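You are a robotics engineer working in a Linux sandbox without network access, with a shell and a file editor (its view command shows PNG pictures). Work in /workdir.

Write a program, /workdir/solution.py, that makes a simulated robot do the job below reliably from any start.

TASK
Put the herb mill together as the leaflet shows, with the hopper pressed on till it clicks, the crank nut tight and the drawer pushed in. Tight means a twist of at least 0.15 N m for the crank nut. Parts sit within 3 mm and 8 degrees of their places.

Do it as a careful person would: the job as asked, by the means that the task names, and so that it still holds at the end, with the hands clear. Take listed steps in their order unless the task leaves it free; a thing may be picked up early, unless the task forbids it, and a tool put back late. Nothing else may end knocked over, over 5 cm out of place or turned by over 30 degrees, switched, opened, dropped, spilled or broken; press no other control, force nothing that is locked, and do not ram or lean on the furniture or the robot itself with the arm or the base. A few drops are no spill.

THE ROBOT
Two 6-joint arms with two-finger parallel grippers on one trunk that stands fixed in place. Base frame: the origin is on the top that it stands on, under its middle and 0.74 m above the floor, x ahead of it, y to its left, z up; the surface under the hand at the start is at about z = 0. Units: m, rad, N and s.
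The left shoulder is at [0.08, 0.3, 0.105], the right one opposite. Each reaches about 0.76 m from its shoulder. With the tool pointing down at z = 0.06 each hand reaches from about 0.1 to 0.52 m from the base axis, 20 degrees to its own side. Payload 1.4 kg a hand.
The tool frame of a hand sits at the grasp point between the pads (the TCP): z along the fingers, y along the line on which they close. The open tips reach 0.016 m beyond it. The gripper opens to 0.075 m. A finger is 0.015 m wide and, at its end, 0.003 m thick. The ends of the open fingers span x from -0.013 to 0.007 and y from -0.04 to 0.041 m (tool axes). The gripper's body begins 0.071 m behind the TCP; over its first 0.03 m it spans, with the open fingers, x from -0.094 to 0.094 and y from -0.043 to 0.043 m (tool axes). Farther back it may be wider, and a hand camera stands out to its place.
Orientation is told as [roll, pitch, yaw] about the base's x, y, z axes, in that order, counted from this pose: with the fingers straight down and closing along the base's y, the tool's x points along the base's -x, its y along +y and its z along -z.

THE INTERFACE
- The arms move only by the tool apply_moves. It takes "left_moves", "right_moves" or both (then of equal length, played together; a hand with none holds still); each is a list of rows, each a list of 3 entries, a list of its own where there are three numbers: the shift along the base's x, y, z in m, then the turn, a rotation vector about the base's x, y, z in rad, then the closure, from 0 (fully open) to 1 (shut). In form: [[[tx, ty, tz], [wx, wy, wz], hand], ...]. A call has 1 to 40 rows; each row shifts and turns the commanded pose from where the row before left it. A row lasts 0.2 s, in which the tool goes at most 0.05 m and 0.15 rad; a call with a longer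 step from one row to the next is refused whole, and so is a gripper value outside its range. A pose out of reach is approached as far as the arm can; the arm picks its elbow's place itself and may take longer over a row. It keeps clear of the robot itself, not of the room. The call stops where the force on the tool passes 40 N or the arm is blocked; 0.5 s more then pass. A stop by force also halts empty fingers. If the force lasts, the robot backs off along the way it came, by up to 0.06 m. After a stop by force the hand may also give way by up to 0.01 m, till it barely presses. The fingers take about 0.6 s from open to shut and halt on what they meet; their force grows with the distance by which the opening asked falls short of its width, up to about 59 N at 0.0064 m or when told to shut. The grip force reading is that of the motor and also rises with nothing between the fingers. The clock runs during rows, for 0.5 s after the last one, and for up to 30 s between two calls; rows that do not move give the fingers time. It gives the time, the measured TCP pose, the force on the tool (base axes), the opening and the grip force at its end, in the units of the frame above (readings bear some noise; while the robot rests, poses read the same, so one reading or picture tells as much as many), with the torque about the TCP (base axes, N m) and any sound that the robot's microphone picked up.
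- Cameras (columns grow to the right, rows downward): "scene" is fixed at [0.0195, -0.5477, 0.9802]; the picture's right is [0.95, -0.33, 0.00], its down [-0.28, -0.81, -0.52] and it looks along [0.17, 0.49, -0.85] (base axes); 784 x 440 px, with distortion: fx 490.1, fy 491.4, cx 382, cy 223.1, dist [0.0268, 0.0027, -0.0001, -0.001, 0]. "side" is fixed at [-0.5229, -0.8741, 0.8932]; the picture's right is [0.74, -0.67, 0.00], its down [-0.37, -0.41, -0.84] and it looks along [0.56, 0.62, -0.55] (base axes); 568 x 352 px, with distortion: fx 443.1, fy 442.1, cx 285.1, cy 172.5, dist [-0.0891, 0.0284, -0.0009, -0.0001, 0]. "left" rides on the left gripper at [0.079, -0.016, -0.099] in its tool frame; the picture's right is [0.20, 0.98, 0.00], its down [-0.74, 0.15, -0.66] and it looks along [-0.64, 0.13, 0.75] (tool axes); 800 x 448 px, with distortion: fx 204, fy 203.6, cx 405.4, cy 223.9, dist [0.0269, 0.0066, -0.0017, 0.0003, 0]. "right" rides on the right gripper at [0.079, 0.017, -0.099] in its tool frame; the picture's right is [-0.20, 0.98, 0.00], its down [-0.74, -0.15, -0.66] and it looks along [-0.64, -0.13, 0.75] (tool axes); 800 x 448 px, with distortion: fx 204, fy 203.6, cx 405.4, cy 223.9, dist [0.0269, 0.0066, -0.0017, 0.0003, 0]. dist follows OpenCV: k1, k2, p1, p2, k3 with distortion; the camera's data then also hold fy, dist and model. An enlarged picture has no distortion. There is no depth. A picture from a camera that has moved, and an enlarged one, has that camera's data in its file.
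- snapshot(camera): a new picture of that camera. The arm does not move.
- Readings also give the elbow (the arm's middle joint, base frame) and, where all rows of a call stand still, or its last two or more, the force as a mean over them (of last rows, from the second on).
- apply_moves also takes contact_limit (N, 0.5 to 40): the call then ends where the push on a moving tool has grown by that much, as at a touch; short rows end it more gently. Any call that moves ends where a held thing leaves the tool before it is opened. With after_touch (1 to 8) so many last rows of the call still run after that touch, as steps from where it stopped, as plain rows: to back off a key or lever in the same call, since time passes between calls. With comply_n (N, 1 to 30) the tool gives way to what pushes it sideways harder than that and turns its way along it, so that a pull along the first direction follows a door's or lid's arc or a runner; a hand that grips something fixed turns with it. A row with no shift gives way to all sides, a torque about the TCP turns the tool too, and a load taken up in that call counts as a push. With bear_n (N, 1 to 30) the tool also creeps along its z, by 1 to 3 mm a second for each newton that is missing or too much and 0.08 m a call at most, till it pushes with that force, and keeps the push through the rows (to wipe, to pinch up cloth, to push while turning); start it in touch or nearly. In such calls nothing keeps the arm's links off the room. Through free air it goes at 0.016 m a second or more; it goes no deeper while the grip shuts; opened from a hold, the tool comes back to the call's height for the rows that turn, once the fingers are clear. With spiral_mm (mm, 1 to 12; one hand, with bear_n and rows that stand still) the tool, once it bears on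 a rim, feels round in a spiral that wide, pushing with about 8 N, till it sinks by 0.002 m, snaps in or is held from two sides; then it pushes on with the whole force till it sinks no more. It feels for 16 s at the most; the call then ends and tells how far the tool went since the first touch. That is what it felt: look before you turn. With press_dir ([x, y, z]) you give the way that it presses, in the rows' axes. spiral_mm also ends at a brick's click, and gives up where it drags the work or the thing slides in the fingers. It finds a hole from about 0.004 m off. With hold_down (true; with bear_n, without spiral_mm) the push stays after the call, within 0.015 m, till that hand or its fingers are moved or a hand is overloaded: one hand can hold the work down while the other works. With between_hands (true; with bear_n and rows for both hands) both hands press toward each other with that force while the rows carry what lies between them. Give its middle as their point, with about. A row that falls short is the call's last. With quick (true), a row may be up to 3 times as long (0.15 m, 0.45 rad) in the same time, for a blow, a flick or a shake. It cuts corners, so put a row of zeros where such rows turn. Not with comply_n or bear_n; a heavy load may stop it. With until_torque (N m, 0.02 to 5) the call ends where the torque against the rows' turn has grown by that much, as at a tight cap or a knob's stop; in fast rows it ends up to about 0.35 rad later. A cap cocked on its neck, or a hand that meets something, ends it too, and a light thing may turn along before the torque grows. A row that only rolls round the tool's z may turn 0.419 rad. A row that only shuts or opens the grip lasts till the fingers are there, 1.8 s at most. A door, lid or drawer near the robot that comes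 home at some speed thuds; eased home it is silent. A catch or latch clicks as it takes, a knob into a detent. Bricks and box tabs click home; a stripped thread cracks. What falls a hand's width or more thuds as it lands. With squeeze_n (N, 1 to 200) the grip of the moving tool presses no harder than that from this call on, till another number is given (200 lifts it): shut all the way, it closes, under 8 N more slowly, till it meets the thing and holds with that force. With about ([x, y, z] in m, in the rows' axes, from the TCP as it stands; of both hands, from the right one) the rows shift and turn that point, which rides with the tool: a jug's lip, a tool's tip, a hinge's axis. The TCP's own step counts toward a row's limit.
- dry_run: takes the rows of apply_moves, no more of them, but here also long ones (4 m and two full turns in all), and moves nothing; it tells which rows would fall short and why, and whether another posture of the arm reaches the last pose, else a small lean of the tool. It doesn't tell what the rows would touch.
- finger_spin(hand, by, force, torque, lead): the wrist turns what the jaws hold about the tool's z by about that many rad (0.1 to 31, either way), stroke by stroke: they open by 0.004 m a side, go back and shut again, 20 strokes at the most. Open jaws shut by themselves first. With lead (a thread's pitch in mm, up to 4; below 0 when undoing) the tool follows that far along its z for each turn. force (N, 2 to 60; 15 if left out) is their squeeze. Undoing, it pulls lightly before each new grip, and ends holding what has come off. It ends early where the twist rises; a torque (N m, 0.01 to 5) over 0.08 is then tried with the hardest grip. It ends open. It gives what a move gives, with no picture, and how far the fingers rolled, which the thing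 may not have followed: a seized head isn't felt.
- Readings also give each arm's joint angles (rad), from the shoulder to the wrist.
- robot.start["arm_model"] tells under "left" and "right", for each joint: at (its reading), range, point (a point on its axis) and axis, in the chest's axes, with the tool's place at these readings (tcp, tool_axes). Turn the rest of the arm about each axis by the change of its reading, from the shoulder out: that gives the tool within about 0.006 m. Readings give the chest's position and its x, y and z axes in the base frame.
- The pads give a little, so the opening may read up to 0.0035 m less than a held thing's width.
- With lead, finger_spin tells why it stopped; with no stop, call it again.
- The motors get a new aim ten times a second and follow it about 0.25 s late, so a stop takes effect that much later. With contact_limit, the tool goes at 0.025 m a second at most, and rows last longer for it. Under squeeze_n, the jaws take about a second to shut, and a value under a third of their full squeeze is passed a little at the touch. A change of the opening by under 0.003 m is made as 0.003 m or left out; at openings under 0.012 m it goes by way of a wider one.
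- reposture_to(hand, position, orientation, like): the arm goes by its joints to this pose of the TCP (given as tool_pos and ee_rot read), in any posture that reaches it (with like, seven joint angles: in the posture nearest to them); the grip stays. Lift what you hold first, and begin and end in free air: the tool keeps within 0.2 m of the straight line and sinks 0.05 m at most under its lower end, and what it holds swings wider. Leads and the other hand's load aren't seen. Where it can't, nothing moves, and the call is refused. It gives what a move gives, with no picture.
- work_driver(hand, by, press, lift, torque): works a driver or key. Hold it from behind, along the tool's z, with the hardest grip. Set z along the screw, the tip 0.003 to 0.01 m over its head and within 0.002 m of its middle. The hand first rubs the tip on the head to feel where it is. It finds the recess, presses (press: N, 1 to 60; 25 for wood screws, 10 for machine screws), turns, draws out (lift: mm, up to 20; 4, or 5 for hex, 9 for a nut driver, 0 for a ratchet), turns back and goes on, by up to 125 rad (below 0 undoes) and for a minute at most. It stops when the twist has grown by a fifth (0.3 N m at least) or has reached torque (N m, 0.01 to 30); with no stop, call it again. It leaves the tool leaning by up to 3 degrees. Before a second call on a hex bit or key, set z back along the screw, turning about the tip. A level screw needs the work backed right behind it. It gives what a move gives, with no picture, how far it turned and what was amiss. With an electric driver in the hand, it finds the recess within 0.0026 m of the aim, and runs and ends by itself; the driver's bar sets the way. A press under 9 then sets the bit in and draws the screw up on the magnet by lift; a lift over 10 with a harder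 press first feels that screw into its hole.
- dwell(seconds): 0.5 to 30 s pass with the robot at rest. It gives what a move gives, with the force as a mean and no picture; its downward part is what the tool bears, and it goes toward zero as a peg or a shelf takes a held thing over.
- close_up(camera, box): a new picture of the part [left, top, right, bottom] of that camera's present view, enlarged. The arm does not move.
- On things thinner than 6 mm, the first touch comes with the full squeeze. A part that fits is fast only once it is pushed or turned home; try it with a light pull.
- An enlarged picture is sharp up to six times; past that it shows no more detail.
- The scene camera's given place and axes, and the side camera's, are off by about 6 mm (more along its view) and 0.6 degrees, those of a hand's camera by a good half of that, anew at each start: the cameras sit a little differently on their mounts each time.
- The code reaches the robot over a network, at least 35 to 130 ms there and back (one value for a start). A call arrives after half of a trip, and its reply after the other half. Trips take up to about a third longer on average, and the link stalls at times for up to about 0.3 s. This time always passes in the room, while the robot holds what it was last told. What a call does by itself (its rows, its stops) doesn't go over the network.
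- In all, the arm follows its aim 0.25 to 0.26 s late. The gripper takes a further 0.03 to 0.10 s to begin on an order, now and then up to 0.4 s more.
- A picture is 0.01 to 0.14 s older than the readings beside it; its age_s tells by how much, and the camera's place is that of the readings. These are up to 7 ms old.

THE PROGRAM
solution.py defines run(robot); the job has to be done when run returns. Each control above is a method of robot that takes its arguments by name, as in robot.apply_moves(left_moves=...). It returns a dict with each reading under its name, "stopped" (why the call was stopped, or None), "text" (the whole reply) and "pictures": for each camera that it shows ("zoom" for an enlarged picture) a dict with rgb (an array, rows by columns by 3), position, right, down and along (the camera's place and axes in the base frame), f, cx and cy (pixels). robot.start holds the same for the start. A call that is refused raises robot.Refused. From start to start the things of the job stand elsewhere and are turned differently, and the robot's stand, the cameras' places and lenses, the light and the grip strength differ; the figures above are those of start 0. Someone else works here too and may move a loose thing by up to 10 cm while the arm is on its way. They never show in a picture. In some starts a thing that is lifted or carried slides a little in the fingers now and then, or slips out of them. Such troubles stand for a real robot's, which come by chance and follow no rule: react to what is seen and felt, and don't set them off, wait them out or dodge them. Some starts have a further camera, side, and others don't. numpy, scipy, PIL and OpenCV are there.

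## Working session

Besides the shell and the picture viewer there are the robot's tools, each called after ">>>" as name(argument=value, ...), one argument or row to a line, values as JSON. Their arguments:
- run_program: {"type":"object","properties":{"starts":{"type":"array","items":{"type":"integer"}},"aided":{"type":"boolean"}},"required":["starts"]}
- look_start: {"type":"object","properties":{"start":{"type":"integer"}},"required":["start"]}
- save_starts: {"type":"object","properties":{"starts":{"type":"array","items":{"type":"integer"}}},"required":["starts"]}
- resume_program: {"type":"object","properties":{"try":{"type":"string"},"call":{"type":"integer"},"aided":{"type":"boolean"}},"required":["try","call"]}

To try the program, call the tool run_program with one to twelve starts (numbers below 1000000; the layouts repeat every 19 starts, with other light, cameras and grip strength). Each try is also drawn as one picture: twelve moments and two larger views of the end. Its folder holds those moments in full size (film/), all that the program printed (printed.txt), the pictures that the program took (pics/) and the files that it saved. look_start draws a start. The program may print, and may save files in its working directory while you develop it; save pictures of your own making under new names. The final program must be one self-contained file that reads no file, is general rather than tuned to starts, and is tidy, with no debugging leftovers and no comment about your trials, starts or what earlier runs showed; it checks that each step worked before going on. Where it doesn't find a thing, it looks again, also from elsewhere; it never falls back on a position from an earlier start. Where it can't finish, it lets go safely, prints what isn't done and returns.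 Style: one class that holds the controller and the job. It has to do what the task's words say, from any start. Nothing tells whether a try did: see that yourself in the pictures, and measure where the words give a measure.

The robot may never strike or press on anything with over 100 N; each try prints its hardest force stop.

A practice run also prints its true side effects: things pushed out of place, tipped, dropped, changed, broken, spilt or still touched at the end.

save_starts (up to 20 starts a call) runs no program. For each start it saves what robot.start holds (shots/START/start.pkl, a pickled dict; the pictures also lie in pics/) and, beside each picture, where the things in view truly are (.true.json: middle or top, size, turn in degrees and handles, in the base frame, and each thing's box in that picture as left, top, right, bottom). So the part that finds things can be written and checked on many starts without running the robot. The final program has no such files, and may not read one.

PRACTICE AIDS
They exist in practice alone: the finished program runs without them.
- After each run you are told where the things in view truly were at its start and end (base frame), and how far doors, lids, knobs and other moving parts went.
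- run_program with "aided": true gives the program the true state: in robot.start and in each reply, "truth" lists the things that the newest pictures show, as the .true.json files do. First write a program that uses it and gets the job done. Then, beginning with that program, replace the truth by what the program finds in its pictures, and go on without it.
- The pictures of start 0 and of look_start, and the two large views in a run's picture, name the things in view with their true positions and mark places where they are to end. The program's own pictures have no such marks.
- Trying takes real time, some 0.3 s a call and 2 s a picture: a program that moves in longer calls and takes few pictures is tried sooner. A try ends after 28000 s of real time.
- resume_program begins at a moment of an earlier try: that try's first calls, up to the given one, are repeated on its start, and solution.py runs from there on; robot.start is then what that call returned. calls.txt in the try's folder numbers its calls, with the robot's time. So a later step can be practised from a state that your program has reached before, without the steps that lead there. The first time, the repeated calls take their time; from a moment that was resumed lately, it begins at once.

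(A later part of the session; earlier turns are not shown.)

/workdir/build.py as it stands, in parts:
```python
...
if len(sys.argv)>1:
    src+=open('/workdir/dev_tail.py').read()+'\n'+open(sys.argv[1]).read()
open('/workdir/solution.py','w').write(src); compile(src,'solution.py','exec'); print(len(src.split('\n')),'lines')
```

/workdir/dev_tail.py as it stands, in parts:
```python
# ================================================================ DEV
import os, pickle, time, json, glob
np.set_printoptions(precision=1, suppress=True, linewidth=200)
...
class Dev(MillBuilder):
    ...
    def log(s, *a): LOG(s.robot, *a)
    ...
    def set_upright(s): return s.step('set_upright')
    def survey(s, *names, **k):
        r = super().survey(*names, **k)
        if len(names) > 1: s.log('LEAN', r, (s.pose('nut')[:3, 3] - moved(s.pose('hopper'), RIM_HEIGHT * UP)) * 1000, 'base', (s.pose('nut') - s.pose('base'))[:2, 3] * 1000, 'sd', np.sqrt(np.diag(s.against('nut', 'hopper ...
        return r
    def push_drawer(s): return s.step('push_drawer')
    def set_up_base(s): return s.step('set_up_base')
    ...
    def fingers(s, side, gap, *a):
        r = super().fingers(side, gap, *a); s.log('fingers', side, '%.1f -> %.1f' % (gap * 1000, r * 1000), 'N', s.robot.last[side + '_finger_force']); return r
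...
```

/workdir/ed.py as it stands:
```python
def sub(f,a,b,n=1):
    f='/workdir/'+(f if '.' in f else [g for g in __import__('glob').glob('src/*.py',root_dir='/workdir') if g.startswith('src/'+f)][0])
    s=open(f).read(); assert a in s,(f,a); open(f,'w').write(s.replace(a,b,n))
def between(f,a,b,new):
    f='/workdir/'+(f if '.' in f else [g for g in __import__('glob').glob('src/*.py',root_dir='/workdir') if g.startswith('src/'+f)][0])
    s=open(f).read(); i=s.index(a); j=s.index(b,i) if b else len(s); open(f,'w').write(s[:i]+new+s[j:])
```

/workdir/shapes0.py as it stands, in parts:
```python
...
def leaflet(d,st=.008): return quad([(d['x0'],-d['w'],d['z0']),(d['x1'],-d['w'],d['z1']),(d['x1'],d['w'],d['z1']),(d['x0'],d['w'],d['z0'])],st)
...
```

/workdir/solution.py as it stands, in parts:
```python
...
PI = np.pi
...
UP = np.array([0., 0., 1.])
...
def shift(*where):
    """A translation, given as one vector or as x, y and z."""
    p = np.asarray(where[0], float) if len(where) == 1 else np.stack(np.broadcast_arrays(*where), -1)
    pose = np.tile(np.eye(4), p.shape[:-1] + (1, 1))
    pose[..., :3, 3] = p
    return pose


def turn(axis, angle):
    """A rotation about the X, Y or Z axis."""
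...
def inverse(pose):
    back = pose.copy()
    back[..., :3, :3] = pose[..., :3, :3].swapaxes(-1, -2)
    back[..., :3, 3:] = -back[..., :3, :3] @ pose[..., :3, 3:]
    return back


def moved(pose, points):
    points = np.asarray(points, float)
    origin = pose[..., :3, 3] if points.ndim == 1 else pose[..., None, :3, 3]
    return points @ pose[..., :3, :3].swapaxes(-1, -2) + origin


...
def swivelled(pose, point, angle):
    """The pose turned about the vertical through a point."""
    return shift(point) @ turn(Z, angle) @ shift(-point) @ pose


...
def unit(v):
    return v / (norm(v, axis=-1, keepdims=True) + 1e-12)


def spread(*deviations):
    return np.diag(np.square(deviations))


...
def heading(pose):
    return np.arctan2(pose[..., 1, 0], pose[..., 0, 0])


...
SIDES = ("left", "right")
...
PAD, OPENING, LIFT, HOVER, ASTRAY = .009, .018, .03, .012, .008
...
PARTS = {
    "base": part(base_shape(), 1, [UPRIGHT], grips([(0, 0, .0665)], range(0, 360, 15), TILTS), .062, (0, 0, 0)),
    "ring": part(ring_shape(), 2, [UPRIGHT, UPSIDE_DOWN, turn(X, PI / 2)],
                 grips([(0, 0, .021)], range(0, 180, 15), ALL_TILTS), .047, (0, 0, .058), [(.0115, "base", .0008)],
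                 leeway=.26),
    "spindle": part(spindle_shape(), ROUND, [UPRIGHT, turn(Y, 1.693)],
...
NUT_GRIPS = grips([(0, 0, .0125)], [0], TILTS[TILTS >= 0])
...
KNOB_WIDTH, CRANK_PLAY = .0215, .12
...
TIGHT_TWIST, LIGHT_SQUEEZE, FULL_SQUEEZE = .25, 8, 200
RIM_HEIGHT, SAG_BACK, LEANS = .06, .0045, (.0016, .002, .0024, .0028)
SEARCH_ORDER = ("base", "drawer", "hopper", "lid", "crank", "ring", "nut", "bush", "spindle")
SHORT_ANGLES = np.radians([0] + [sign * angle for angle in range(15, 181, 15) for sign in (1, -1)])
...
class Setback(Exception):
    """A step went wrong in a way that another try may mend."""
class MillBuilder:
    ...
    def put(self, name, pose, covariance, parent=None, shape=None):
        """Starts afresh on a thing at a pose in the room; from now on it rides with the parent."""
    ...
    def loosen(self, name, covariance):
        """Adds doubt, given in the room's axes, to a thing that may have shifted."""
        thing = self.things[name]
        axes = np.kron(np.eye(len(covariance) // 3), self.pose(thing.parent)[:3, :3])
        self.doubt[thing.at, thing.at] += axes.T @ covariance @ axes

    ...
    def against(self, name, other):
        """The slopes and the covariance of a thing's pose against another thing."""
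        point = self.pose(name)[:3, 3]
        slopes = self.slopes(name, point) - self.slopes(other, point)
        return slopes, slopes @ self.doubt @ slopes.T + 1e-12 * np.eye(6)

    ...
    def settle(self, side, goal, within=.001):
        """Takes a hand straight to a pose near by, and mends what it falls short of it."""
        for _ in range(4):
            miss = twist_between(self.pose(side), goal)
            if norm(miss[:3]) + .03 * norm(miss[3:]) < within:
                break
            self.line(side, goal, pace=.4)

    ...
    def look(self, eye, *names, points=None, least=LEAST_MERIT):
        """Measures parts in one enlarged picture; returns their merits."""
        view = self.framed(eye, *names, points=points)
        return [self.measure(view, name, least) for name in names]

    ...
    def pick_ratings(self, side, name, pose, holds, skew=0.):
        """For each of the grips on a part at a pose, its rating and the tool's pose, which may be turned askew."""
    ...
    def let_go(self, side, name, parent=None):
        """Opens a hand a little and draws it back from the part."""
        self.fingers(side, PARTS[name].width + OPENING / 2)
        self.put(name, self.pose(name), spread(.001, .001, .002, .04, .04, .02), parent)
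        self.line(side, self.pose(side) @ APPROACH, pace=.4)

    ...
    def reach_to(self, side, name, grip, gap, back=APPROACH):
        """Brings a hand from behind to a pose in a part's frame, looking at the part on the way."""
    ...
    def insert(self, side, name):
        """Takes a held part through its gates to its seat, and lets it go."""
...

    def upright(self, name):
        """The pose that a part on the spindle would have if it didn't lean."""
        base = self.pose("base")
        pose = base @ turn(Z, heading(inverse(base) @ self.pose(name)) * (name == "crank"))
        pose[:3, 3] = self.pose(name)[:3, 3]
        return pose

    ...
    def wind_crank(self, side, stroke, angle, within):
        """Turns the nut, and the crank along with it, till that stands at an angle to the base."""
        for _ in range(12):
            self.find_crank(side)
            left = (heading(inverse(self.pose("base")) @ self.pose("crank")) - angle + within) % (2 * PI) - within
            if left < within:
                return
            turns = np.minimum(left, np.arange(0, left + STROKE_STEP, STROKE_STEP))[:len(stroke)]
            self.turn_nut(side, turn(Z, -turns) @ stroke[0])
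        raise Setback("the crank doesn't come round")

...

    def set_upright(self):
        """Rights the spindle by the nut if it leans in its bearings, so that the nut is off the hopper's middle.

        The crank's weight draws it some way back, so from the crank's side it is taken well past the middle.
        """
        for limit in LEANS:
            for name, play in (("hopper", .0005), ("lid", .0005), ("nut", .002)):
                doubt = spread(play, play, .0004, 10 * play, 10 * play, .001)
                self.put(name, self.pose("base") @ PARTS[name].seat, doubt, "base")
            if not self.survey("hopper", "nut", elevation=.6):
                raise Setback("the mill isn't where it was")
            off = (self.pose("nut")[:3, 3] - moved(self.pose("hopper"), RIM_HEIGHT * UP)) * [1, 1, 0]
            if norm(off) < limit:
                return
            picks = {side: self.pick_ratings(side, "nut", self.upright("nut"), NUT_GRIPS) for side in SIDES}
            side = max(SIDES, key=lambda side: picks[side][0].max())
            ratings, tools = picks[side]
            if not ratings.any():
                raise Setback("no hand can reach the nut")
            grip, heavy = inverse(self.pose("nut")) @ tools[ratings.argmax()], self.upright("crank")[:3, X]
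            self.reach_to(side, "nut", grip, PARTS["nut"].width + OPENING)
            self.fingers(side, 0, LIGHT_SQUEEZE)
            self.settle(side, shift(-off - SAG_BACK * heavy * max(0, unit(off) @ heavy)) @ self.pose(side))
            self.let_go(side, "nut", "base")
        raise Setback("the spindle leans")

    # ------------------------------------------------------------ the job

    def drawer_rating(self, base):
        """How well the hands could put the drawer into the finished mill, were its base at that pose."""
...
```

View /workdir/v/a.png

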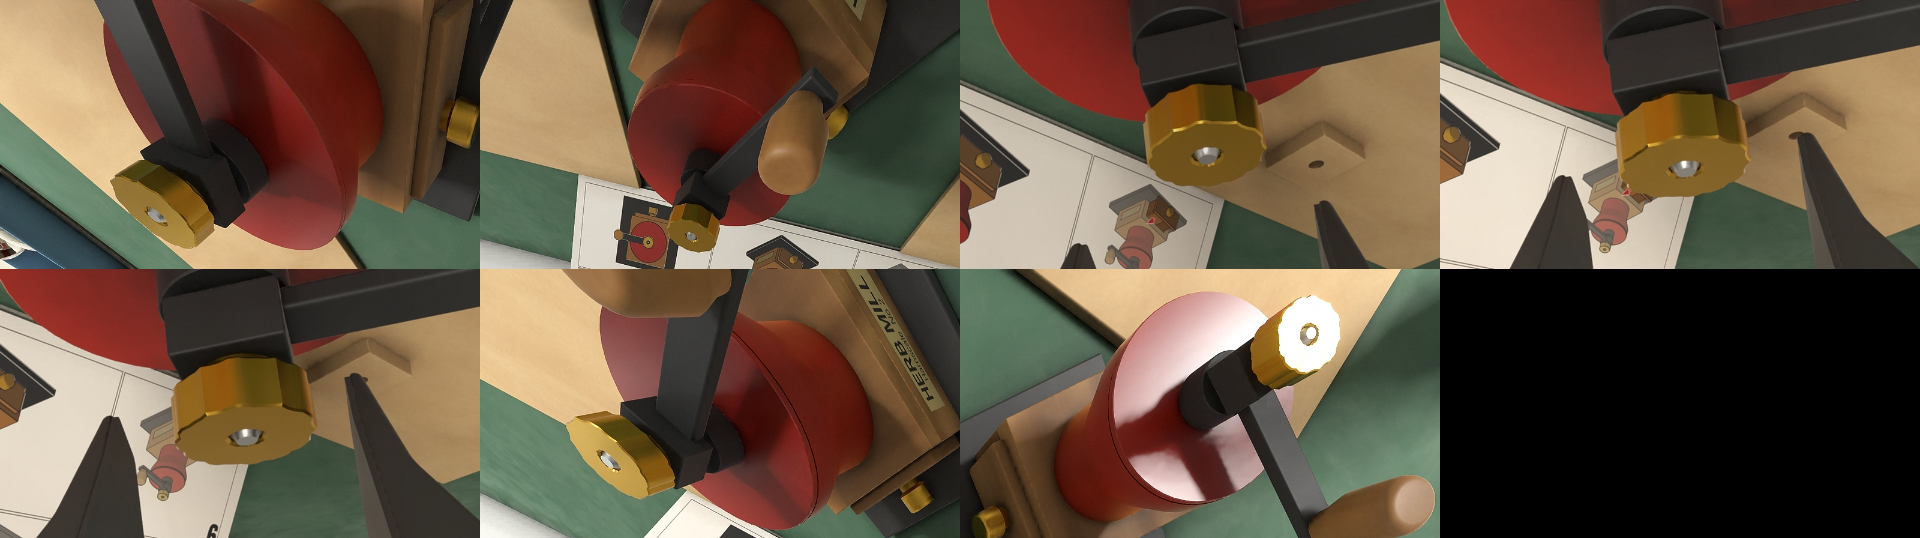

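```bash
cd /workdir; cat > /tmp/e2.py <<'EOF'
import sys; sys.path.insert(0,'/workdir')
from ed import *
sub('j','''    def upright(self, name):
        """The pose that a part on the spindle would have if it didn't lean."""
        base = self.pose("base")
        pose = base @ turn(Z, heading(inverse(base) @ self.pose(name)) * (name == "crank"))
''','''    def crank_angle(self):
        """How far the crank is turned from the way it points in the leaflet."""
        return heading(inverse(self.pose("base")) @ self.pose("crank"))

    def upright(self, name):
        """The pose that a part on the spindle would have if it didn't lean."""
        pose = self.pose("base") @ turn(Z, self.crank_angle() if name == "crank" else 0)
''')
sub('j','''            left = (heading(inverse(self.pose("base")) @ self.pose("crank")) - angle + within) % (2 * PI) - within
''','''            left = (self.crank_angle() - angle + within) % (2 * PI) - within
''')
between('j','    def set_upright(self):',None,'''    def set_upright(self):
        """Rights the spindle by the nut if it leans in its bearings, or if the crank has swung off its heading.

        The crank's weight draws it some way back, so from the crank's side it is taken well past the middle.
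        """
        for lean, swing in TOLERANCES:
            for name, play in (("hopper", .0005), ("lid", .0005), ("crank", .002), ("nut", .002)):
                doubt = spread(play, play, .0004, 10 * play, 10 * play, CRANK_PLAY if name == "crank" else .001)
                self.put(name, self.pose("base") @ PARTS[name].seat, doubt, "base")
            if not self.survey("hopper", "crank", "nut", elevation=.6):
                raise Setback("the mill isn't where it was")
            off = (self.pose("nut")[:3, 3] - moved(self.pose("hopper"), RIM_HEIGHT * UP)) * [1, 1, 0]
            if norm(off) < lean and abs(self.crank_angle()) < swing:
                return
            picks = {side: self.pick_ratings(side, "nut", self.upright("nut"), NUT_GRIPS) for side in SIDES}
            side = max(SIDES, key=lambda side: picks[side][0].max())
            ratings, tools = picks[side]
            if not ratings.any():
                raise Setback("no hand can reach the nut")
            grip, heavy = inverse(self.pose("nut")) @ tools[ratings.argmax()], self.upright("crank")[:3, X]
            self.reach_to(side, "nut", grip, PARTS["nut"].width + OPENING)
            self.fingers(side, 0, LIGHT_SQUEEZE)
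            self.loosen("crank", spread(.001, .001, 0, .01, .01, CRANK_PLAY))
            self.look(side, "crank")
            tool = swivelled(self.pose(side), self.pose("nut")[:3, 3], -self.crank_angle())
            self.settle(side, shift(-off - SAG_BACK * heavy * max(0, unit(off) @ heavy)) @ tool)
            self.let_go(side, "nut", "base")
        raise Setback("the spindle leans, or the crank is off its heading")
''')
sub('e','RIM_HEIGHT, SAG_BACK, LEANS = .06, .0045, (.0016, .002, .0024, .0028)\n','''RIM_HEIGHT, SAG_BACK = .06, .0045
# Round by round, how far the nut may be off the mill's axis, and the crank off its heading.
TOLERANCES = ((.0016, .07), (.002, .085), (.0024, .1), (.0028, .12))
''')
sub('dev_tail.py',"""'sd', np.sqrt(np.diag(s.against('nut', 'hopper')[1]))[:3] * 1000)""","""'sd', np.sqrt(np.diag(s.against('nut', 'hopper')[1]))[:3] * 1000, 'crank %.1f' % np.degrees(s.crank_angle()))""")
sub('dev_tail.py',"""    def push_drawer(s):""","""    def crank_angle(s):
        r = super().crank_angle()
        if sys._getframe(1).f_code.co_name in ('set_upright', 'wind_crank'): s.log('ANGLE', sys._getframe(1).f_code.co_name, '%.1f' % np.degrees(r))
        return r
    def push_drawer(s):""")
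sub('dev_tail.py','import os, pickle','import sys, os, pickle')
EOF
python3 /tmp/e2.py; python3 build.py; awk 'length>120' solution.py; grep -n LEANS solution.py; grep -n "def crank_shape" -A12 src/b_shapes.py;  python3 build.py exp/full.py; cat t_nut.py | head -40
```

```text
2299 lines
235:def crank_shape():
236-    half, top, hole = .011, .012, .0037
237-    square = [(hole, hole), (-hole, hole), (-hole, -hole), (hole, -hole), (hole, hole)]
238-    knob = [(.0068, .0047), (.0114, .016), (.0114, .0305), (.0077, .0343), (0, .0343)]
239-    return joined(block([-half, -half, 0], [half, half, top], GREY, .0012),
240-                  *[wire([(x, y, z) for x, y in square], .0006) for z in (0, top)],
241-                  block([half, -.007, 0], [.085, .007, .0047], GREY, .002),
242-                  placed(shift(.0755, 0, 0), lathe(knob, WOOD, .0012, (1, 2, 3))))
243-
244-
245-def nut_shape():
246-    wall = [(.0032, 0), (.0085, 0), (.0085, .004), (.0132, .004), (.0132, .0133), (.0032, .0133), (.0032, 0)]
247-    return lathe(wall, [BRASS] * 5 + [ANY], .0007, (6,))
2433 lines
import sys,re,glob
for d in sorted(glob.glob('runs/%s_start*'%sys.argv[1])):
    L=open(d+'/log.txt').read().split('\n'); out=[]; last=None
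    for l in L:
        if 'until_torque' in l and ' drive ' in l:
            e=re.search(r'err \[(.*?)\]',l).group(1).split(); last=(re.search(r'Mz (\S+)',l).group(1),float(e[5]))
        if ' NUT ' in l and 'until' in l:
            out.append('%s%s h%s M%s e%.0f'%(re.search(r"torque': (\S+)}",l).group(1)[1:],'S' if 'stopped' in l else '-',re.search(r' h (\S+)',l).group(1),*last))
    print(d[-4:],len(out),' | '.join(out[-int(sys.argv[2]):]))
```

>>> run_program(
  starts=[169,170,171,172,173,174,175,176,177,178,179,180],
  aided=false,
)

```text
start 169: the program ran to its end; ended at 1711 s after 777 calls; force stops 0; side effects: none; picture: runs/056_start169/film.png
truly, at the start (base frame, m): mill base middle [0.398, 0.09, 0.035], turned 77.0 degrees; ring burr middle [0.239, 0.049, 0.012], turned 24.0 degrees; burr spindle middle [0.167, 0.134, 0.056], turned 29.0 degrees; bearing bush middle [0.491, -0.229, 0.018], turned 43.0 degrees; hopper lid middle [0.203, -0.193, 0.019], turned -176.0 degrees; mill crank middle [0.398, -0.364, 0.024], turned -33.0 degrees; mill drawer middle [0.323, 0.287, 0.027], turned 75.0 degrees; mill hopper middle [0.495, 0.464, 0.038], turned -170.0 degrees; crank nut middle [0.297, -0.097, 0.015], turned 65.0 degrees; parts board middle [0.374, 0.373, 0.009], turned -92.0 degrees; parts board middle [0.359, -0.207, 0.004], turned -91.0 degrees; leaflet middle [0.628, 0.076, 0.133], turned -91.0 degrees; washing tub middle [0.296, -0.685, 0.03], turned -90.0 degrees; tea towel middle [0.279, -0.704, 0.028], its own corners [[0.287, -0.605, 0.009], [0.387, -0.648, 0.005], [0.343, -0.704, 0.035], [0.163, -0.696, 0.005]], 17% lying open
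truly, at the end (base frame, m): mill base middle [0.398, 0.09, 0.035], turned 77.0 degrees; ring burr middle [0.239, 0.049, 0.012], turned 24.0 degrees; burr spindle middle [0.167, 0.134, 0.056], turned 29.0 degrees; bearing bush middle [0.491, -0.229, 0.018], turned 43.0 degrees; hopper lid middle [0.203, -0.193, 0.019], turned -176.0 degrees; mill crank middle [0.398, -0.364, 0.024], turned -33.0 degrees; mill drawer middle [0.323, 0.287, 0.027], turned 75.0 degrees; mill hopper middle [0.495, 0.464, 0.038], turned -170.0 degrees; crank nut middle [0.297, -0.097, 0.015], turned 65.0 degrees; parts board middle [0.359, -0.207, 0.004], turned -91.0 degrees; parts board middle [0.374, 0.373, 0.009], turned -92.0 degrees
Trying to set up the base: there is no sign of the bush.
Trying to set up the base: there is no sign of the bush.
Trying to set up the base: there is no sign of the bush.
Trying to set up the base: there is no sign of the bush.
Trying to set up the base: there is no sign of the bush.
Trying to set up the base: there is no sign of the bush.
Not done: set up the base, fit the ring, fit the spindle, fit the hopper, press the hopper on, fit the bush, fit the lid, fit the crank, fit the nut, tighten the nut, keep the hopper pressed on, fit the drawer, push the drawer in, set the spindle upright, keep the hopper pressed on.

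start 170: the program ran to its end; ended at 1239 s after 823 calls; force stops 0; side effects: none; picture: runs/056_start170/film.png
truly, at the start (base frame, m): mill base middle [0.371, 0.096, 0.035], turned 103.0 degrees; ring burr middle [0.308, 0.259, 0.02], turned 102.0 degrees; burr spindle middle [0.313, -0.03, 0.056], turned -159.0 degrees; bearing bush middle [0.202, -0.289, 0.018], turned -115.0 degrees; hopper lid middle [0.19, -0.08, 0.016], turned 12.0 degrees; mill crank middle [0.413, -0.372, 0.025], turned 84.0 degrees; mill drawer middle [0.21, 0.392, 0.027], turned -39.0 degrees; mill hopper middle [0.439, 0.485, 0.038], turned -22.0 degrees; crank nut middle [0.251, -0.264, 0.015], turned -79.0 degrees; parts board middle [0.33, 0.363, 0.009], turned -89.0 degrees; parts board middle [0.344, -0.217, 0.004], turned -89.0 degrees; leaflet middle [0.598, 0.079, 0.133], turned -89.0 degrees; washing tub middle [0.296, -0.685, 0.03], turned -90.0 degrees; tea towel middle [0.279, -0.704, 0.028], its own corners [[0.287, -0.605, 0.009], [0.387, -0.648, 0.005], [0.343, -0.704, 0.035], [0.163, -0.696, 0.005]], 17% lying open
truly, at the end (base frame, m): mill base middle [0.361, 0.101, 0.035], turned 142.0 degrees; ring burr middle [0.354, 0.092, 0.07], turned 143.0 degrees; burr spindle middle [0.353, 0.093, 0.107], turned 140.0 degrees; bearing bush middle [0.353, 0.093, 0.106], turned -77.0 degrees; hopper lid middle [0.354, 0.093, 0.123], turned 59.0 degrees; mill crank middle [0.322, 0.117, 0.152], turned 141.0 degrees; mill drawer middle [0.367, 0.107, 0.031], turned 142.0 degrees; mill hopper middle [0.354, 0.092, 0.088], turned -77.0 degrees; crank nut middle [0.352, 0.093, 0.155], turned 162.0 degrees; parts board middle [0.33,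 0.363, 0.009], turned -89.0 degrees; parts board middle [0.344, -0.217, 0.004], turned -89.0 degrees; leaflet middle [0.598, 0.079, 0.133], turned -89.0 degrees
Trying to tighten the nut: the nut isn't where it was.
The mill is put together.

start 171: the program ran to its end; ended at 1116 s after 748 calls; force stops 0; side effects: none; picture: runs/056_start171/film.png
truly, at the start (base frame, m): mill base middle [0.356, -0.025, 0.035], turned -60.0 degrees; ring burr middle [0.2, 0.041, 0.012], turned -126.0 degrees; burr spindle middle [0.13, 0.167, 0.056], turned 5.0 degrees; bearing bush middle [0.327, -0.212, 0.018], turned -63.0 degrees; hopper lid middle [0.378, -0.376, 0.019], turned 75.0 degrees; mill crank middle [0.145, -0.132, 0.017], turned 58.0 degrees; mill drawer middle [0.37, 0.364, 0.027], turned 150.0 degrees; mill hopper middle [0.253, 0.221, 0.038], turned -71.0 degrees; crank nut middle [0.293, -0.415, 0.015], turned -161.0 degrees; parts board middle [0.316, 0.277, 0.009], turned -90.0 degrees; parts board middle [0.318, -0.303, 0.004], turned -90.0 degrees; leaflet middle [0.578, -0.012, 0.133], turned -90.0 degrees
truly, at the end (base frame, m): mill base middle [0.356, -0.025, 0.035], turned -60.0 degrees; ring burr middle [0.366, -0.019, 0.07], turned 120.0 degrees; burr spindle middle [0.367, -0.019, 0.107], turned 114.0 degrees; bearing bush middle [0.367, -0.019, 0.106], turned -53.0 degrees; hopper lid middle [0.366, -0.019, 0.123], turned 128.0 degrees; mill crank middle [0.386, -0.053, 0.153], turned -61.0 degrees; mill drawer middle [0.349, -0.03, 0.031], turned -60.0 degrees; mill hopper middle [0.366, -0.019, 0.088], turned -99.0 degrees; crank nut middle [0.367, -0.02, 0.155], turned -69.0 degrees; parts board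 middle [0.318, -0.303, 0.004], turned -90.0 degrees; parts board middle [0.316, 0.277, 0.009], turned -90.0 degrees
The mill is put together.

start 172: the program ran to its end; ended at 1192 s after 752 calls; force stops 0; side effects: none; picture: runs/056_start172/film.png
truly, at the start (base frame, m): mill base middle [0.361, -0.128, 0.035], turned -107.0 degrees; ring burr middle [0.187, -0.072, 0.012], turned -111.0 degrees; burr spindle middle [0.379, 0.343, 0.056], turned 61.0 degrees; bearing bush middle [0.631, -0.447, 0.01], turned -152.0 degrees; hopper lid middle [0.423, -0.573, 0.016], turned 68.0 degrees; mill crank middle [0.162, -0.45, 0.025], turned -38.0 degrees; mill drawer middle [0.225, 0.197, 0.027], turned -87.0 degrees; mill hopper middle [0.421, 0.204, 0.038], turned 13.0 degrees; crank nut middle [0.436, -0.288, 0.015], turned -97.0 degrees; parts board middle [0.335, 0.175, 0.009], turned -91.0 degrees; parts board middle [0.325, -0.405, 0.004], turned -91.0 degrees; leaflet middle [0.592, -0.12, 0.133], turned -91.0 degrees
truly, at the end (base frame, m): mill base middle [0.361, -0.128, 0.035], turned -107.0 degrees; ring burr middle [0.372, -0.131, 0.07], turned -108.0 degrees; burr spindle middle [0.372, -0.132, 0.107], turned -24.0 degrees; bearing bush middle [0.372, -0.131, 0.106], turned -69.0 degrees; hopper lid middle [0.372, -0.131, 0.123], turned 153.0 degrees; mill crank middle [0.36, -0.168, 0.153], turned -108.0 degrees; mill drawer middle [0.353, -0.125, 0.031], turned -107.0 degrees; mill hopper middle [0.373, -0.132, 0.088], turned -24.0 degrees; crank nut middle [0.371, -0.132, 0.155], turned 152.0 degrees; parts board middle [0.325, -0.405, 0.004], turned -91.0 degrees; parts board middle [0.335, 0.175,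 0.009], turned -91.0 degrees; leaflet middle [0.592, -0.12, 0.133], turned -91.0 degrees
Trying to fit the hopper: the base isn't where it was.
The mill is put together.

start 173: the program ran to its end; ended at 1285 s after 838 calls; force stops 0; side effects: none; picture: runs/056_start173/film.png
truly, at the start (base frame, m): mill base middle [0.346, 0.087, 0.035], turned 36.0 degrees; ring burr middle [0.457, 0.361, 0.02], turned -65.0 degrees; burr spindle middle [0.359, 0.298, 0.064], turned 156.0 degrees; bearing bush middle [0.401, -0.38, 0.012], turned 175.0 degrees; hopper lid middle [0.397, -0.098, 0.019], turned -113.0 degrees; mill crank middle [0.225, -0.311, 0.025], turned -104.0 degrees; mill drawer middle [0.178, 0.382, 0.026], turned -1.0 degrees; mill hopper middle [0.441, 0.484, 0.038], turned 123.0 degrees; crank nut middle [0.473, -0.237, 0.015], turned 134.0 degrees; parts board middle [0.35, 0.372, 0.009], turned -91.0 degrees; parts board middle [0.344, -0.208, 0.004], turned -91.0 degrees; leaflet middle [0.608, 0.079, 0.133], turned -91.0 degrees; washing tub middle [0.296, -0.685, 0.03], turned -90.0 degrees; tea towel middle [0.279, -0.704, 0.028], its own corners [[0.287, -0.605, 0.009], [0.387, -0.648, 0.005], [0.343, -0.704, 0.035], [0.163, -0.696, 0.005]], 17% lying open
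truly, at the end (base frame, m): mill base middle [0.346, 0.087, 0.035], turned 36.0 degrees; ring burr middle [0.339, 0.096, 0.07], turned -143.0 degrees; burr spindle middle [0.34, 0.097, 0.106], turned -57.0 degrees; bearing bush middle [0.339, 0.096, 0.106], turned 15.0 degrees; hopper lid middle [0.339, 0.096, 0.123], turned -111.0 degrees; mill crank middle [0.371, 0.119, 0.153], turned 35.0 degrees; mill drawer middle [0.351, 0.08, 0.031], turned 36.0 degrees; mill hopper middle [0.339, 0.096, 0.088], turned 65.0 degrees; crank nut middle [0.34, 0.097, 0.155], turned -123.0 degrees; parts board middle [0.344, -0.208, 0.004], turned -91.0 degrees; parts board middle [0.35, 0.372, 0.009], turned -91.0 degrees; leaflet middle [0.608, 0.079, 0.133], turned -91.0 degrees
Trying to tighten the nut: the right arm doesn't get there.
The mill is put together.

start 174: the program ran to its end; ended at 1262 s after 854 calls; force stops 0; side effects: none; picture: runs/056_start174/film.png
truly, at the start (base frame, m): mill base middle [0.388, 0.204, 0.035], turned 2.0 degrees; ring burr middle [0.184, 0.342, 0.02], turned -145.0 degrees; burr spindle middle [0.36, 0.403, 0.064], turned -171.0 degrees; bearing bush middle [0.356, 0.054, 0.018], turned 158.0 degrees; hopper lid middle [0.187, 0.057, 0.016], turned -12.0 degrees; mill crank middle [0.387, -0.077, 0.025], turned -8.0 degrees; mill drawer middle [0.482, 0.488, 0.027], turned 101.0 degrees; mill hopper middle [0.451, 0.609, 0.038], turned 73.0 degrees; crank nut middle [0.494, -0.122, 0.015], turned -37.0 degrees; parts board middle [0.314, 0.494, 0.009], turned -87.0 degrees; parts board middle [0.345, -0.086, 0.004], turned -87.0 degrees; washing tub middle [0.296, -0.585, 0.03], turned -90.0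 degrees; tea towel middle [0.279, -0.604, 0.028], its own corners [[0.287, -0.505, 0.009], [0.387, -0.548, 0.005], [0.343, -0.604, 0.035], [0.163, -0.596, 0.005]], 17% lying open
truly, at the end (base frame, m): mill base middle [0.388, 0.204, 0.035], turned 2.0 degrees; ring burr middle [0.387, 0.216, 0.07], turned 2.0 degrees; burr spindle middle [0.388, 0.216, 0.107], turned -179.0 degrees; bearing bush middle [0.388, 0.217, 0.106], turned 153.0 degrees; hopper lid middle [0.387, 0.217, 0.123], turned 26.0 degrees; mill crank middle [0.426, 0.218, 0.153], turned 2.0 degrees; mill drawer middle [0.388, 0.196, 0.031], turned 2.0 degrees; mill hopper middle [0.387, 0.216, 0.088], turned 17.0 degrees; crank nut middle [0.388, 0.217, 0.155], turned -53.0 degrees; parts board middle [0.314, 0.494, 0.009], turned -87.0 degrees; parts board middle [0.345, -0.086, 0.004], turned -87.0 degrees; washing tub middle [0.296, -0.585, 0.03], turned -90.0 degrees; tea towel middle [0.279, -0.604, 0.028], its own corners [[0.287, -0.505, 0.009], [0.387, -0.548, 0.005], [0.343, -0.604, 0.035], [0.163, -0.596, 0.005]], 17% lying open; leaflet middle [0.591, 0.218, 0.133], turned -87.0 degrees
Trying to fit the lid: the left arm was stopped in row 7 (left hand): the held thing left the tool; the commanded pose is now the measured one.
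Trying to fit the drawer: the drawer isn't where it was.
The mill is put together.

start 175: the program ran to its end; ended at 1050 s after 723 calls; force stops 0; side effects: none; picture: runs/056_start175/film.png
truly, at the start (base frame, m): mill base middle [0.375, -0.005, 0.035], turned -22.0 degrees; ring burr middle [0.377, 0.412, 0.019], turned 95.0 degrees; burr spindle middle [0.22, 0.063, 0.056], turned 160.0 degrees; bearing bush middle [0.324, -0.258, 0.018], turned 132.0 degrees; hopper lid middle [0.423, -0.19, 0.019], turned -78.0 degrees; mill crank middle [0.204, -0.287, 0.025], turned 62.0 degrees; mill drawer middle [0.249, 0.26, 0.027], turned 57.0 degrees; mill hopper middle [0.452, 0.265, 0.038], turned 158.0 degrees; crank nut middle [0.401, -0.277, 0.015], turned 68.0 degrees; parts board middle [0.346, 0.258, 0.009], turned -90.0 degrees; parts board middle [0.346, -0.322, 0.004], turned -90.0 degrees; leaflet middle [0.607, -0.032, 0.133], turned -90.0 degrees
truly, at the end (base frame, m): mill base middle [0.375, -0.005, 0.035], turned -22.0 degrees; ring burr middle [0.379, 0.006, 0.07], turned -22.0 degrees; burr spindle middle [0.38, 0.006, 0.107], turned 64.0 degrees; bearing bush middle [0.38, 0.007, 0.106], turned -151.0 degrees; hopper lid middle [0.38, 0.007, 0.123], turned -36.0 degrees; mill crank middle [0.416, -0.009, 0.152], turned -24.0 degrees; mill drawer middle [0.371, -0.013, 0.031], turned -22.0 degrees; mill hopper middle [0.379, 0.006, 0.088], turned 119.0 degrees; crank nut middle [0.381, 0.006, 0.155], turned -48.0 degrees; parts board middle [0.346, 0.258, 0.009], turned -90.0 degrees; parts board middle [0.346, -0.322, 0.004], turned -90.0 degrees
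The mill is put together.

start 176: the program ran to its end; ended at 1455 s after 1004 calls; force stops 0; side effects: none; picture: runs/056_start176/film.png
truly, at the start (base frame, m): mill base middle [0.307, 0.004, 0.035], turned 94.0 degrees; ring burr middle [0.503, 0.291, 0.02], turned -15.0 degrees; burr spindle middle [0.376, 0.155, 0.064], turned -49.0 degrees; bearing bush middle [0.535, -0.29, 0.01], turned 85.0 degrees; hopper lid middle [0.359, -0.237, 0.019], turned 11.0 degrees; mill crank middle [0.215, -0.291, 0.025], turned -25.0 degrees; mill drawer middle [0.303, 0.323, 0.027], turned -157.0 degrees; mill hopper middle [0.562, 0.38, 0.036], turned 91.0 degrees; crank nut middle [0.194, -0.19, 0.015], turned -97.0 degrees; parts board middle [0.375, 0.285, 0.009], turned -94.0 degrees; parts board middle [0.332, -0.293, 0.004], turned -94.0 degrees; leaflet middle [0.614, -0.023, 0.133], turned -94.0 degrees
truly, at the end (base frame, m): mill base middle [0.307, 0.005, 0.035], turned 94.0 degrees; ring burr middle [0.295, 0.004, 0.07], turned -86.0 degrees; burr spindle middle [0.295, 0.005, 0.107], turned 88.0 degrees; bearing bush middle [0.295, 0.004, 0.106], turned 29.0 degrees; hopper lid middle [0.295, 0.004, 0.123], turned 58.0 degrees; mill crank middle [0.294, 0.044, 0.152], turned 91.0 degrees; mill drawer middle [0.315, 0.006, 0.031], turned 94.0 degrees; mill hopper middle [0.295, 0.004, 0.088], turned 29.0 degrees; crank nut middle [0.295, 0.006, 0.155], turned -22.0 degrees; parts board middle [0.332, -0.293, 0.004], turned -94.0 degrees; parts board middle [0.375, 0.285, 0.009], turned -94.0 degrees
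Trying to fit the ring: the ring isn't where it was.
Trying to fit the hopper: the left arm was stopped in row 5 (left hand): the held thing left the tool; the commanded pose is now the measured one.
Trying to fit the lid: the lid won't go in.
The mill is put together.

start 177: the program ran to its end; ended at 1022 s after 721 calls; force stops 0; side effects: none; picture: runs/056_start177/film.png
truly, at the start (base frame, m): mill base middle [0.342, -0.013, 0.035], turned -114.0 degrees; ring burr middle [0.354, 0.164, 0.02], turned 64.0 degrees; burr spindle middle [0.417, 0.419, 0.064], turned 78.0 degrees; bearing bush middle [0.286, -0.3, 0.018], turned -165.0 degrees; hopper lid middle [0.42, -0.194, 0.019], turned 41.0 degrees; mill crank middle [0.407, -0.386, 0.025], turned -85.0 degrees; mill drawer middle [0.202, 0.226, 0.027], turned -20.0 degrees; mill hopper middle [0.511, 0.383, 0.036], turned -164.0 degrees; crank nut middle [0.479, -0.384, 0.015], turned -102.0 degrees; parts board middle [0.361, -0.305, 0.004], turned -87.0 degrees; parts board middle [0.336, 0.275, 0.009], turned -88.0 degrees; leaflet middle [0.61, -0.003, 0.133], turned -87.0 degrees
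truly, at the end (base frame, m): mill base middle [0.342, -0.013, 0.035], turned -114.0 degrees; ring burr middle [0.353, -0.018, 0.07], turned 66.0 degrees; burr spindle middle [0.353, -0.018, 0.106], turned -119.0 degrees; bearing bush middle [0.353, -0.017, 0.106], turned -123.0 degrees; hopper lid middle [0.354, -0.017, 0.123], turned 60.0 degrees; mill crank middle [0.338, -0.053, 0.153], turned -114.0 degrees; mill drawer middle [0.335, -0.009, 0.031], turned -114.0 degrees; mill hopper middle [0.353, -0.018, 0.088], turned 147.0 degrees; crank nut middle [0.353, -0.018, 0.155], turned 58.0 degrees; parts board middle [0.336, 0.275, 0.009], turned -88.0 degrees; parts board middle [0.361, -0.305, 0.004], turned -87.0 degrees
The mill is put together.

start 178: the program ran to its end; ended at 1290 s after 839 calls; force stops 0; side effects: none; picture: runs/056_start178/film.png
truly, at the start (base frame, m): mill base middle [0.341, -0.026, 0.035], turned 52.0 degrees; ring burr middle [0.425, 0.23, 0.02], turned 111.0 degrees; burr spindle middle [0.208, 0.227, 0.064], turned -129.0 degrees; bearing bush middle [0.173, -0.336, 0.018], turned 60.0 degrees; hopper lid middle [0.497, -0.423, 0.017], turned -31.0 degrees; mill crank middle [0.298, -0.46, 0.027], turned -79.0 degrees; mill drawer middle [0.253, 0.372, 0.027], turned 162.0 degrees; mill hopper middle [0.448, 0.349, 0.038], turned -173.0 degrees; crank nut middle [0.369, -0.234, 0.015], turned 34.0 degrees; parts board middle [0.358, 0.262, 0.009], turned -93.0 degrees; parts board middle [0.327, -0.318, 0.004], turned -93.0 degrees; washing tub middle [0.296, -0.785, 0.03], turned -90.0 degrees; tea towel middle [0.279, -0.804, 0.028], its own corners [[0.287, -0.705, 0.009], [0.387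, -0.748, 0.005], [0.343, -0.804, 0.035], [0.163, -0.796, 0.005]], 17% lying open; leaflet middle [0.604, -0.042, 0.133], turned -93.0 degrees
truly, at the end (base frame, m): mill base middle [0.341, -0.026, 0.035], turned 52.0 degrees; ring burr middle [0.331, -0.018, 0.07], turned 53.0 degrees; burr spindle middle [0.332, -0.018, 0.106], turned -133.0 degrees; bearing bush middle [0.332, -0.019, 0.106], turned 4.0 degrees; hopper lid middle [0.331, -0.019, 0.123], turned 68.0 degrees; mill crank middle [0.356, 0.012, 0.153], turned 51.0 degrees; mill drawer middle [0.348, -0.031, 0.031], turned 52.0 degrees; mill hopper middle [0.332, -0.019, 0.088], turned 140.0 degrees; crank nut middle [0.332, -0.018, 0.155], turned -17.0 degrees; parts board middle [0.327, -0.318, 0.004], turned -93.0 degrees; parts board middle [0.358, 0.262, 0.009], turned -93.0 degrees
Trying to fit the drawer: the drawer isn't where it was.
The mill is put together.

start 179: the program ran to its end; ended at 1313 s after 843 calls; force stops 0; side effects: none; picture: runs/056_start179/film.png
truly, at the start (base frame, m): mill base middle [0.319, 0.085, 0.035], turned 127.0 degrees; ring burr middle [0.2, 0.302, 0.02], turned 7.0 degrees; burr spindle middle [0.469, -0.035, 0.056], turned 99.0 degrees; bearing bush middle [0.209, -0.306, 0.018], turned -117.0 degrees; hopper lid middle [0.248, -0.134, 0.019], turned -179.0 degrees; mill crank middle [0.256, -0.365, 0.025], turned 24.0 degrees; mill drawer middle [0.202, 0.458, 0.027], turned -44.0 degrees; mill hopper middle [0.418, 0.411, 0.038], turned 178.0 degrees; crank nut middle [0.364, -0.304, 0.015], turned 162.0 degrees; parts board middle [0.346, 0.358, 0.009], turned -90.0 degrees; parts board middle [0.346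, -0.222, 0.004], turned -90.0 degrees; leaflet middle [0.607, 0.068, 0.133], turned -90.0 degrees; washing tub middle [0.296, -0.685, 0.03], turned -90.0 degrees; tea towel middle [0.279, -0.704, 0.028], its own corners [[0.287, -0.605, 0.009], [0.387, -0.648, 0.005], [0.343, -0.704, 0.035], [0.163, -0.696, 0.005]], 17% lying open
truly, at the end (base frame, m): mill base middle [0.318, 0.085, 0.035], turned 127.0 degrees; ring burr middle [0.309, 0.078, 0.07], turned 128.0 degrees; burr spindle middle [0.31, 0.078, 0.107], turned -149.0 degrees; bearing bush middle [0.31, 0.078, 0.106], turned 25.0 degrees; hopper lid middle [0.31, 0.078, 0.123], turned -133.0 degrees; mill crank middle [0.287, 0.109, 0.153], turned 128.0 degrees; mill drawer middle [0.325, 0.09, 0.031], turned 127.0 degrees; mill hopper middle [0.309, 0.078, 0.088], turned 115.0 degrees; crank nut middle [0.31, 0.079, 0.155], turned -67.0 degrees; parts board middle [0.346, 0.358, 0.009], turned -90.0 degrees; parts board middle [0.346, -0.222, 0.004], turned -90.0 degrees; leaflet middle [0.607, 0.068, 0.133], turned -90.0 degrees
Trying to fit the bush: the bush won't go in.
Trying to fit the bush: the bush isn't where it was.
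The mill is put together.

start 180: the program ran to its end; ended at 1060 s after 709 calls; force stops 0; side effects: none; picture: runs/056_start180/film.png
truly, at the start (base frame, m): mill base middle [0.362, 0.161, 0.035], turned 159.0 degrees; ring burr middle [0.386, 0.352, 0.02], turned -49.0 degrees; burr spindle middle [0.221, 0.257, 0.056], turned -163.0 degrees; bearing bush middle [0.206, 0.114, 0.01], turned -115.0 degrees; hopper lid middle [0.475, -0.232, 0.019], turned -14.0 degrees; mill crank middle [0.202, -0.184, 0.025], turned 169.0 degrees; mill drawer middle [0.211, 0.385, 0.027], turned -19.0 degrees; mill hopper middle [0.29, 0.565, 0.038], turned 151.0 degrees; crank nut middle [0.193, -0.077, 0.015], turned 53.0 degrees; parts board middle [0.377, 0.46, 0.009], turned -92.0 degrees; parts board middle [0.356, -0.119, 0.004], turned -92.0 degrees; leaflet middle [0.628, 0.161, 0.133], turned -92.0 degrees; washing tub middle [0.296, -0.585, 0.03], turned -90.0 degrees; tea towel middle [0.279, -0.604, 0.028], its own corners [[0.287, -0.505, 0.009], [0.387, -0.548, 0.005], [0.343, -0.604, 0.035], [0.163, -0.596, 0.005]], 17% lying open
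truly, at the end (base frame, m): mill base middle [0.362, 0.161, 0.035], turned 159.0 degrees; ring burr middle [0.358, 0.151, 0.07], turned -22.0 degrees; burr spindle middle [0.357, 0.151, 0.107], turned 154.0 degrees; bearing bush middle [0.358, 0.151, 0.106], turned -62.0 degrees; hopper lid middle [0.358, 0.151, 0.123], turned 11.0 degrees; mill crank middle [0.321, 0.165, 0.152], turned 159.0 degrees; mill drawer middle [0.366, 0.169, 0.031], turned 159.0 degrees; mill hopper middle [0.358, 0.15, 0.088], turned 67.0 degrees; crank nut middle [0.357, 0.151, 0.155], turned 16.0 degrees; parts board middle [0.377, 0.46, 0.009], turned -92.0 degrees; parts board middle [0.356, -0.119, 0.004], turned -92.0 degrees; washing tub middle [0.296, -0.585, 0.03], turned -90.0 degrees; tea towel middle [0.279, -0.604, 0.028], its own corners [[0.287, -0.505, 0.009], [0.387, -0.548, 0.005], [0.343, -0.604, 0.035], [0.163, -0.596, 0.005]], 17% lying open; leaflet middle [0.628, 0.161, 0.133], turned -92.0 degrees
The mill is put together.
```

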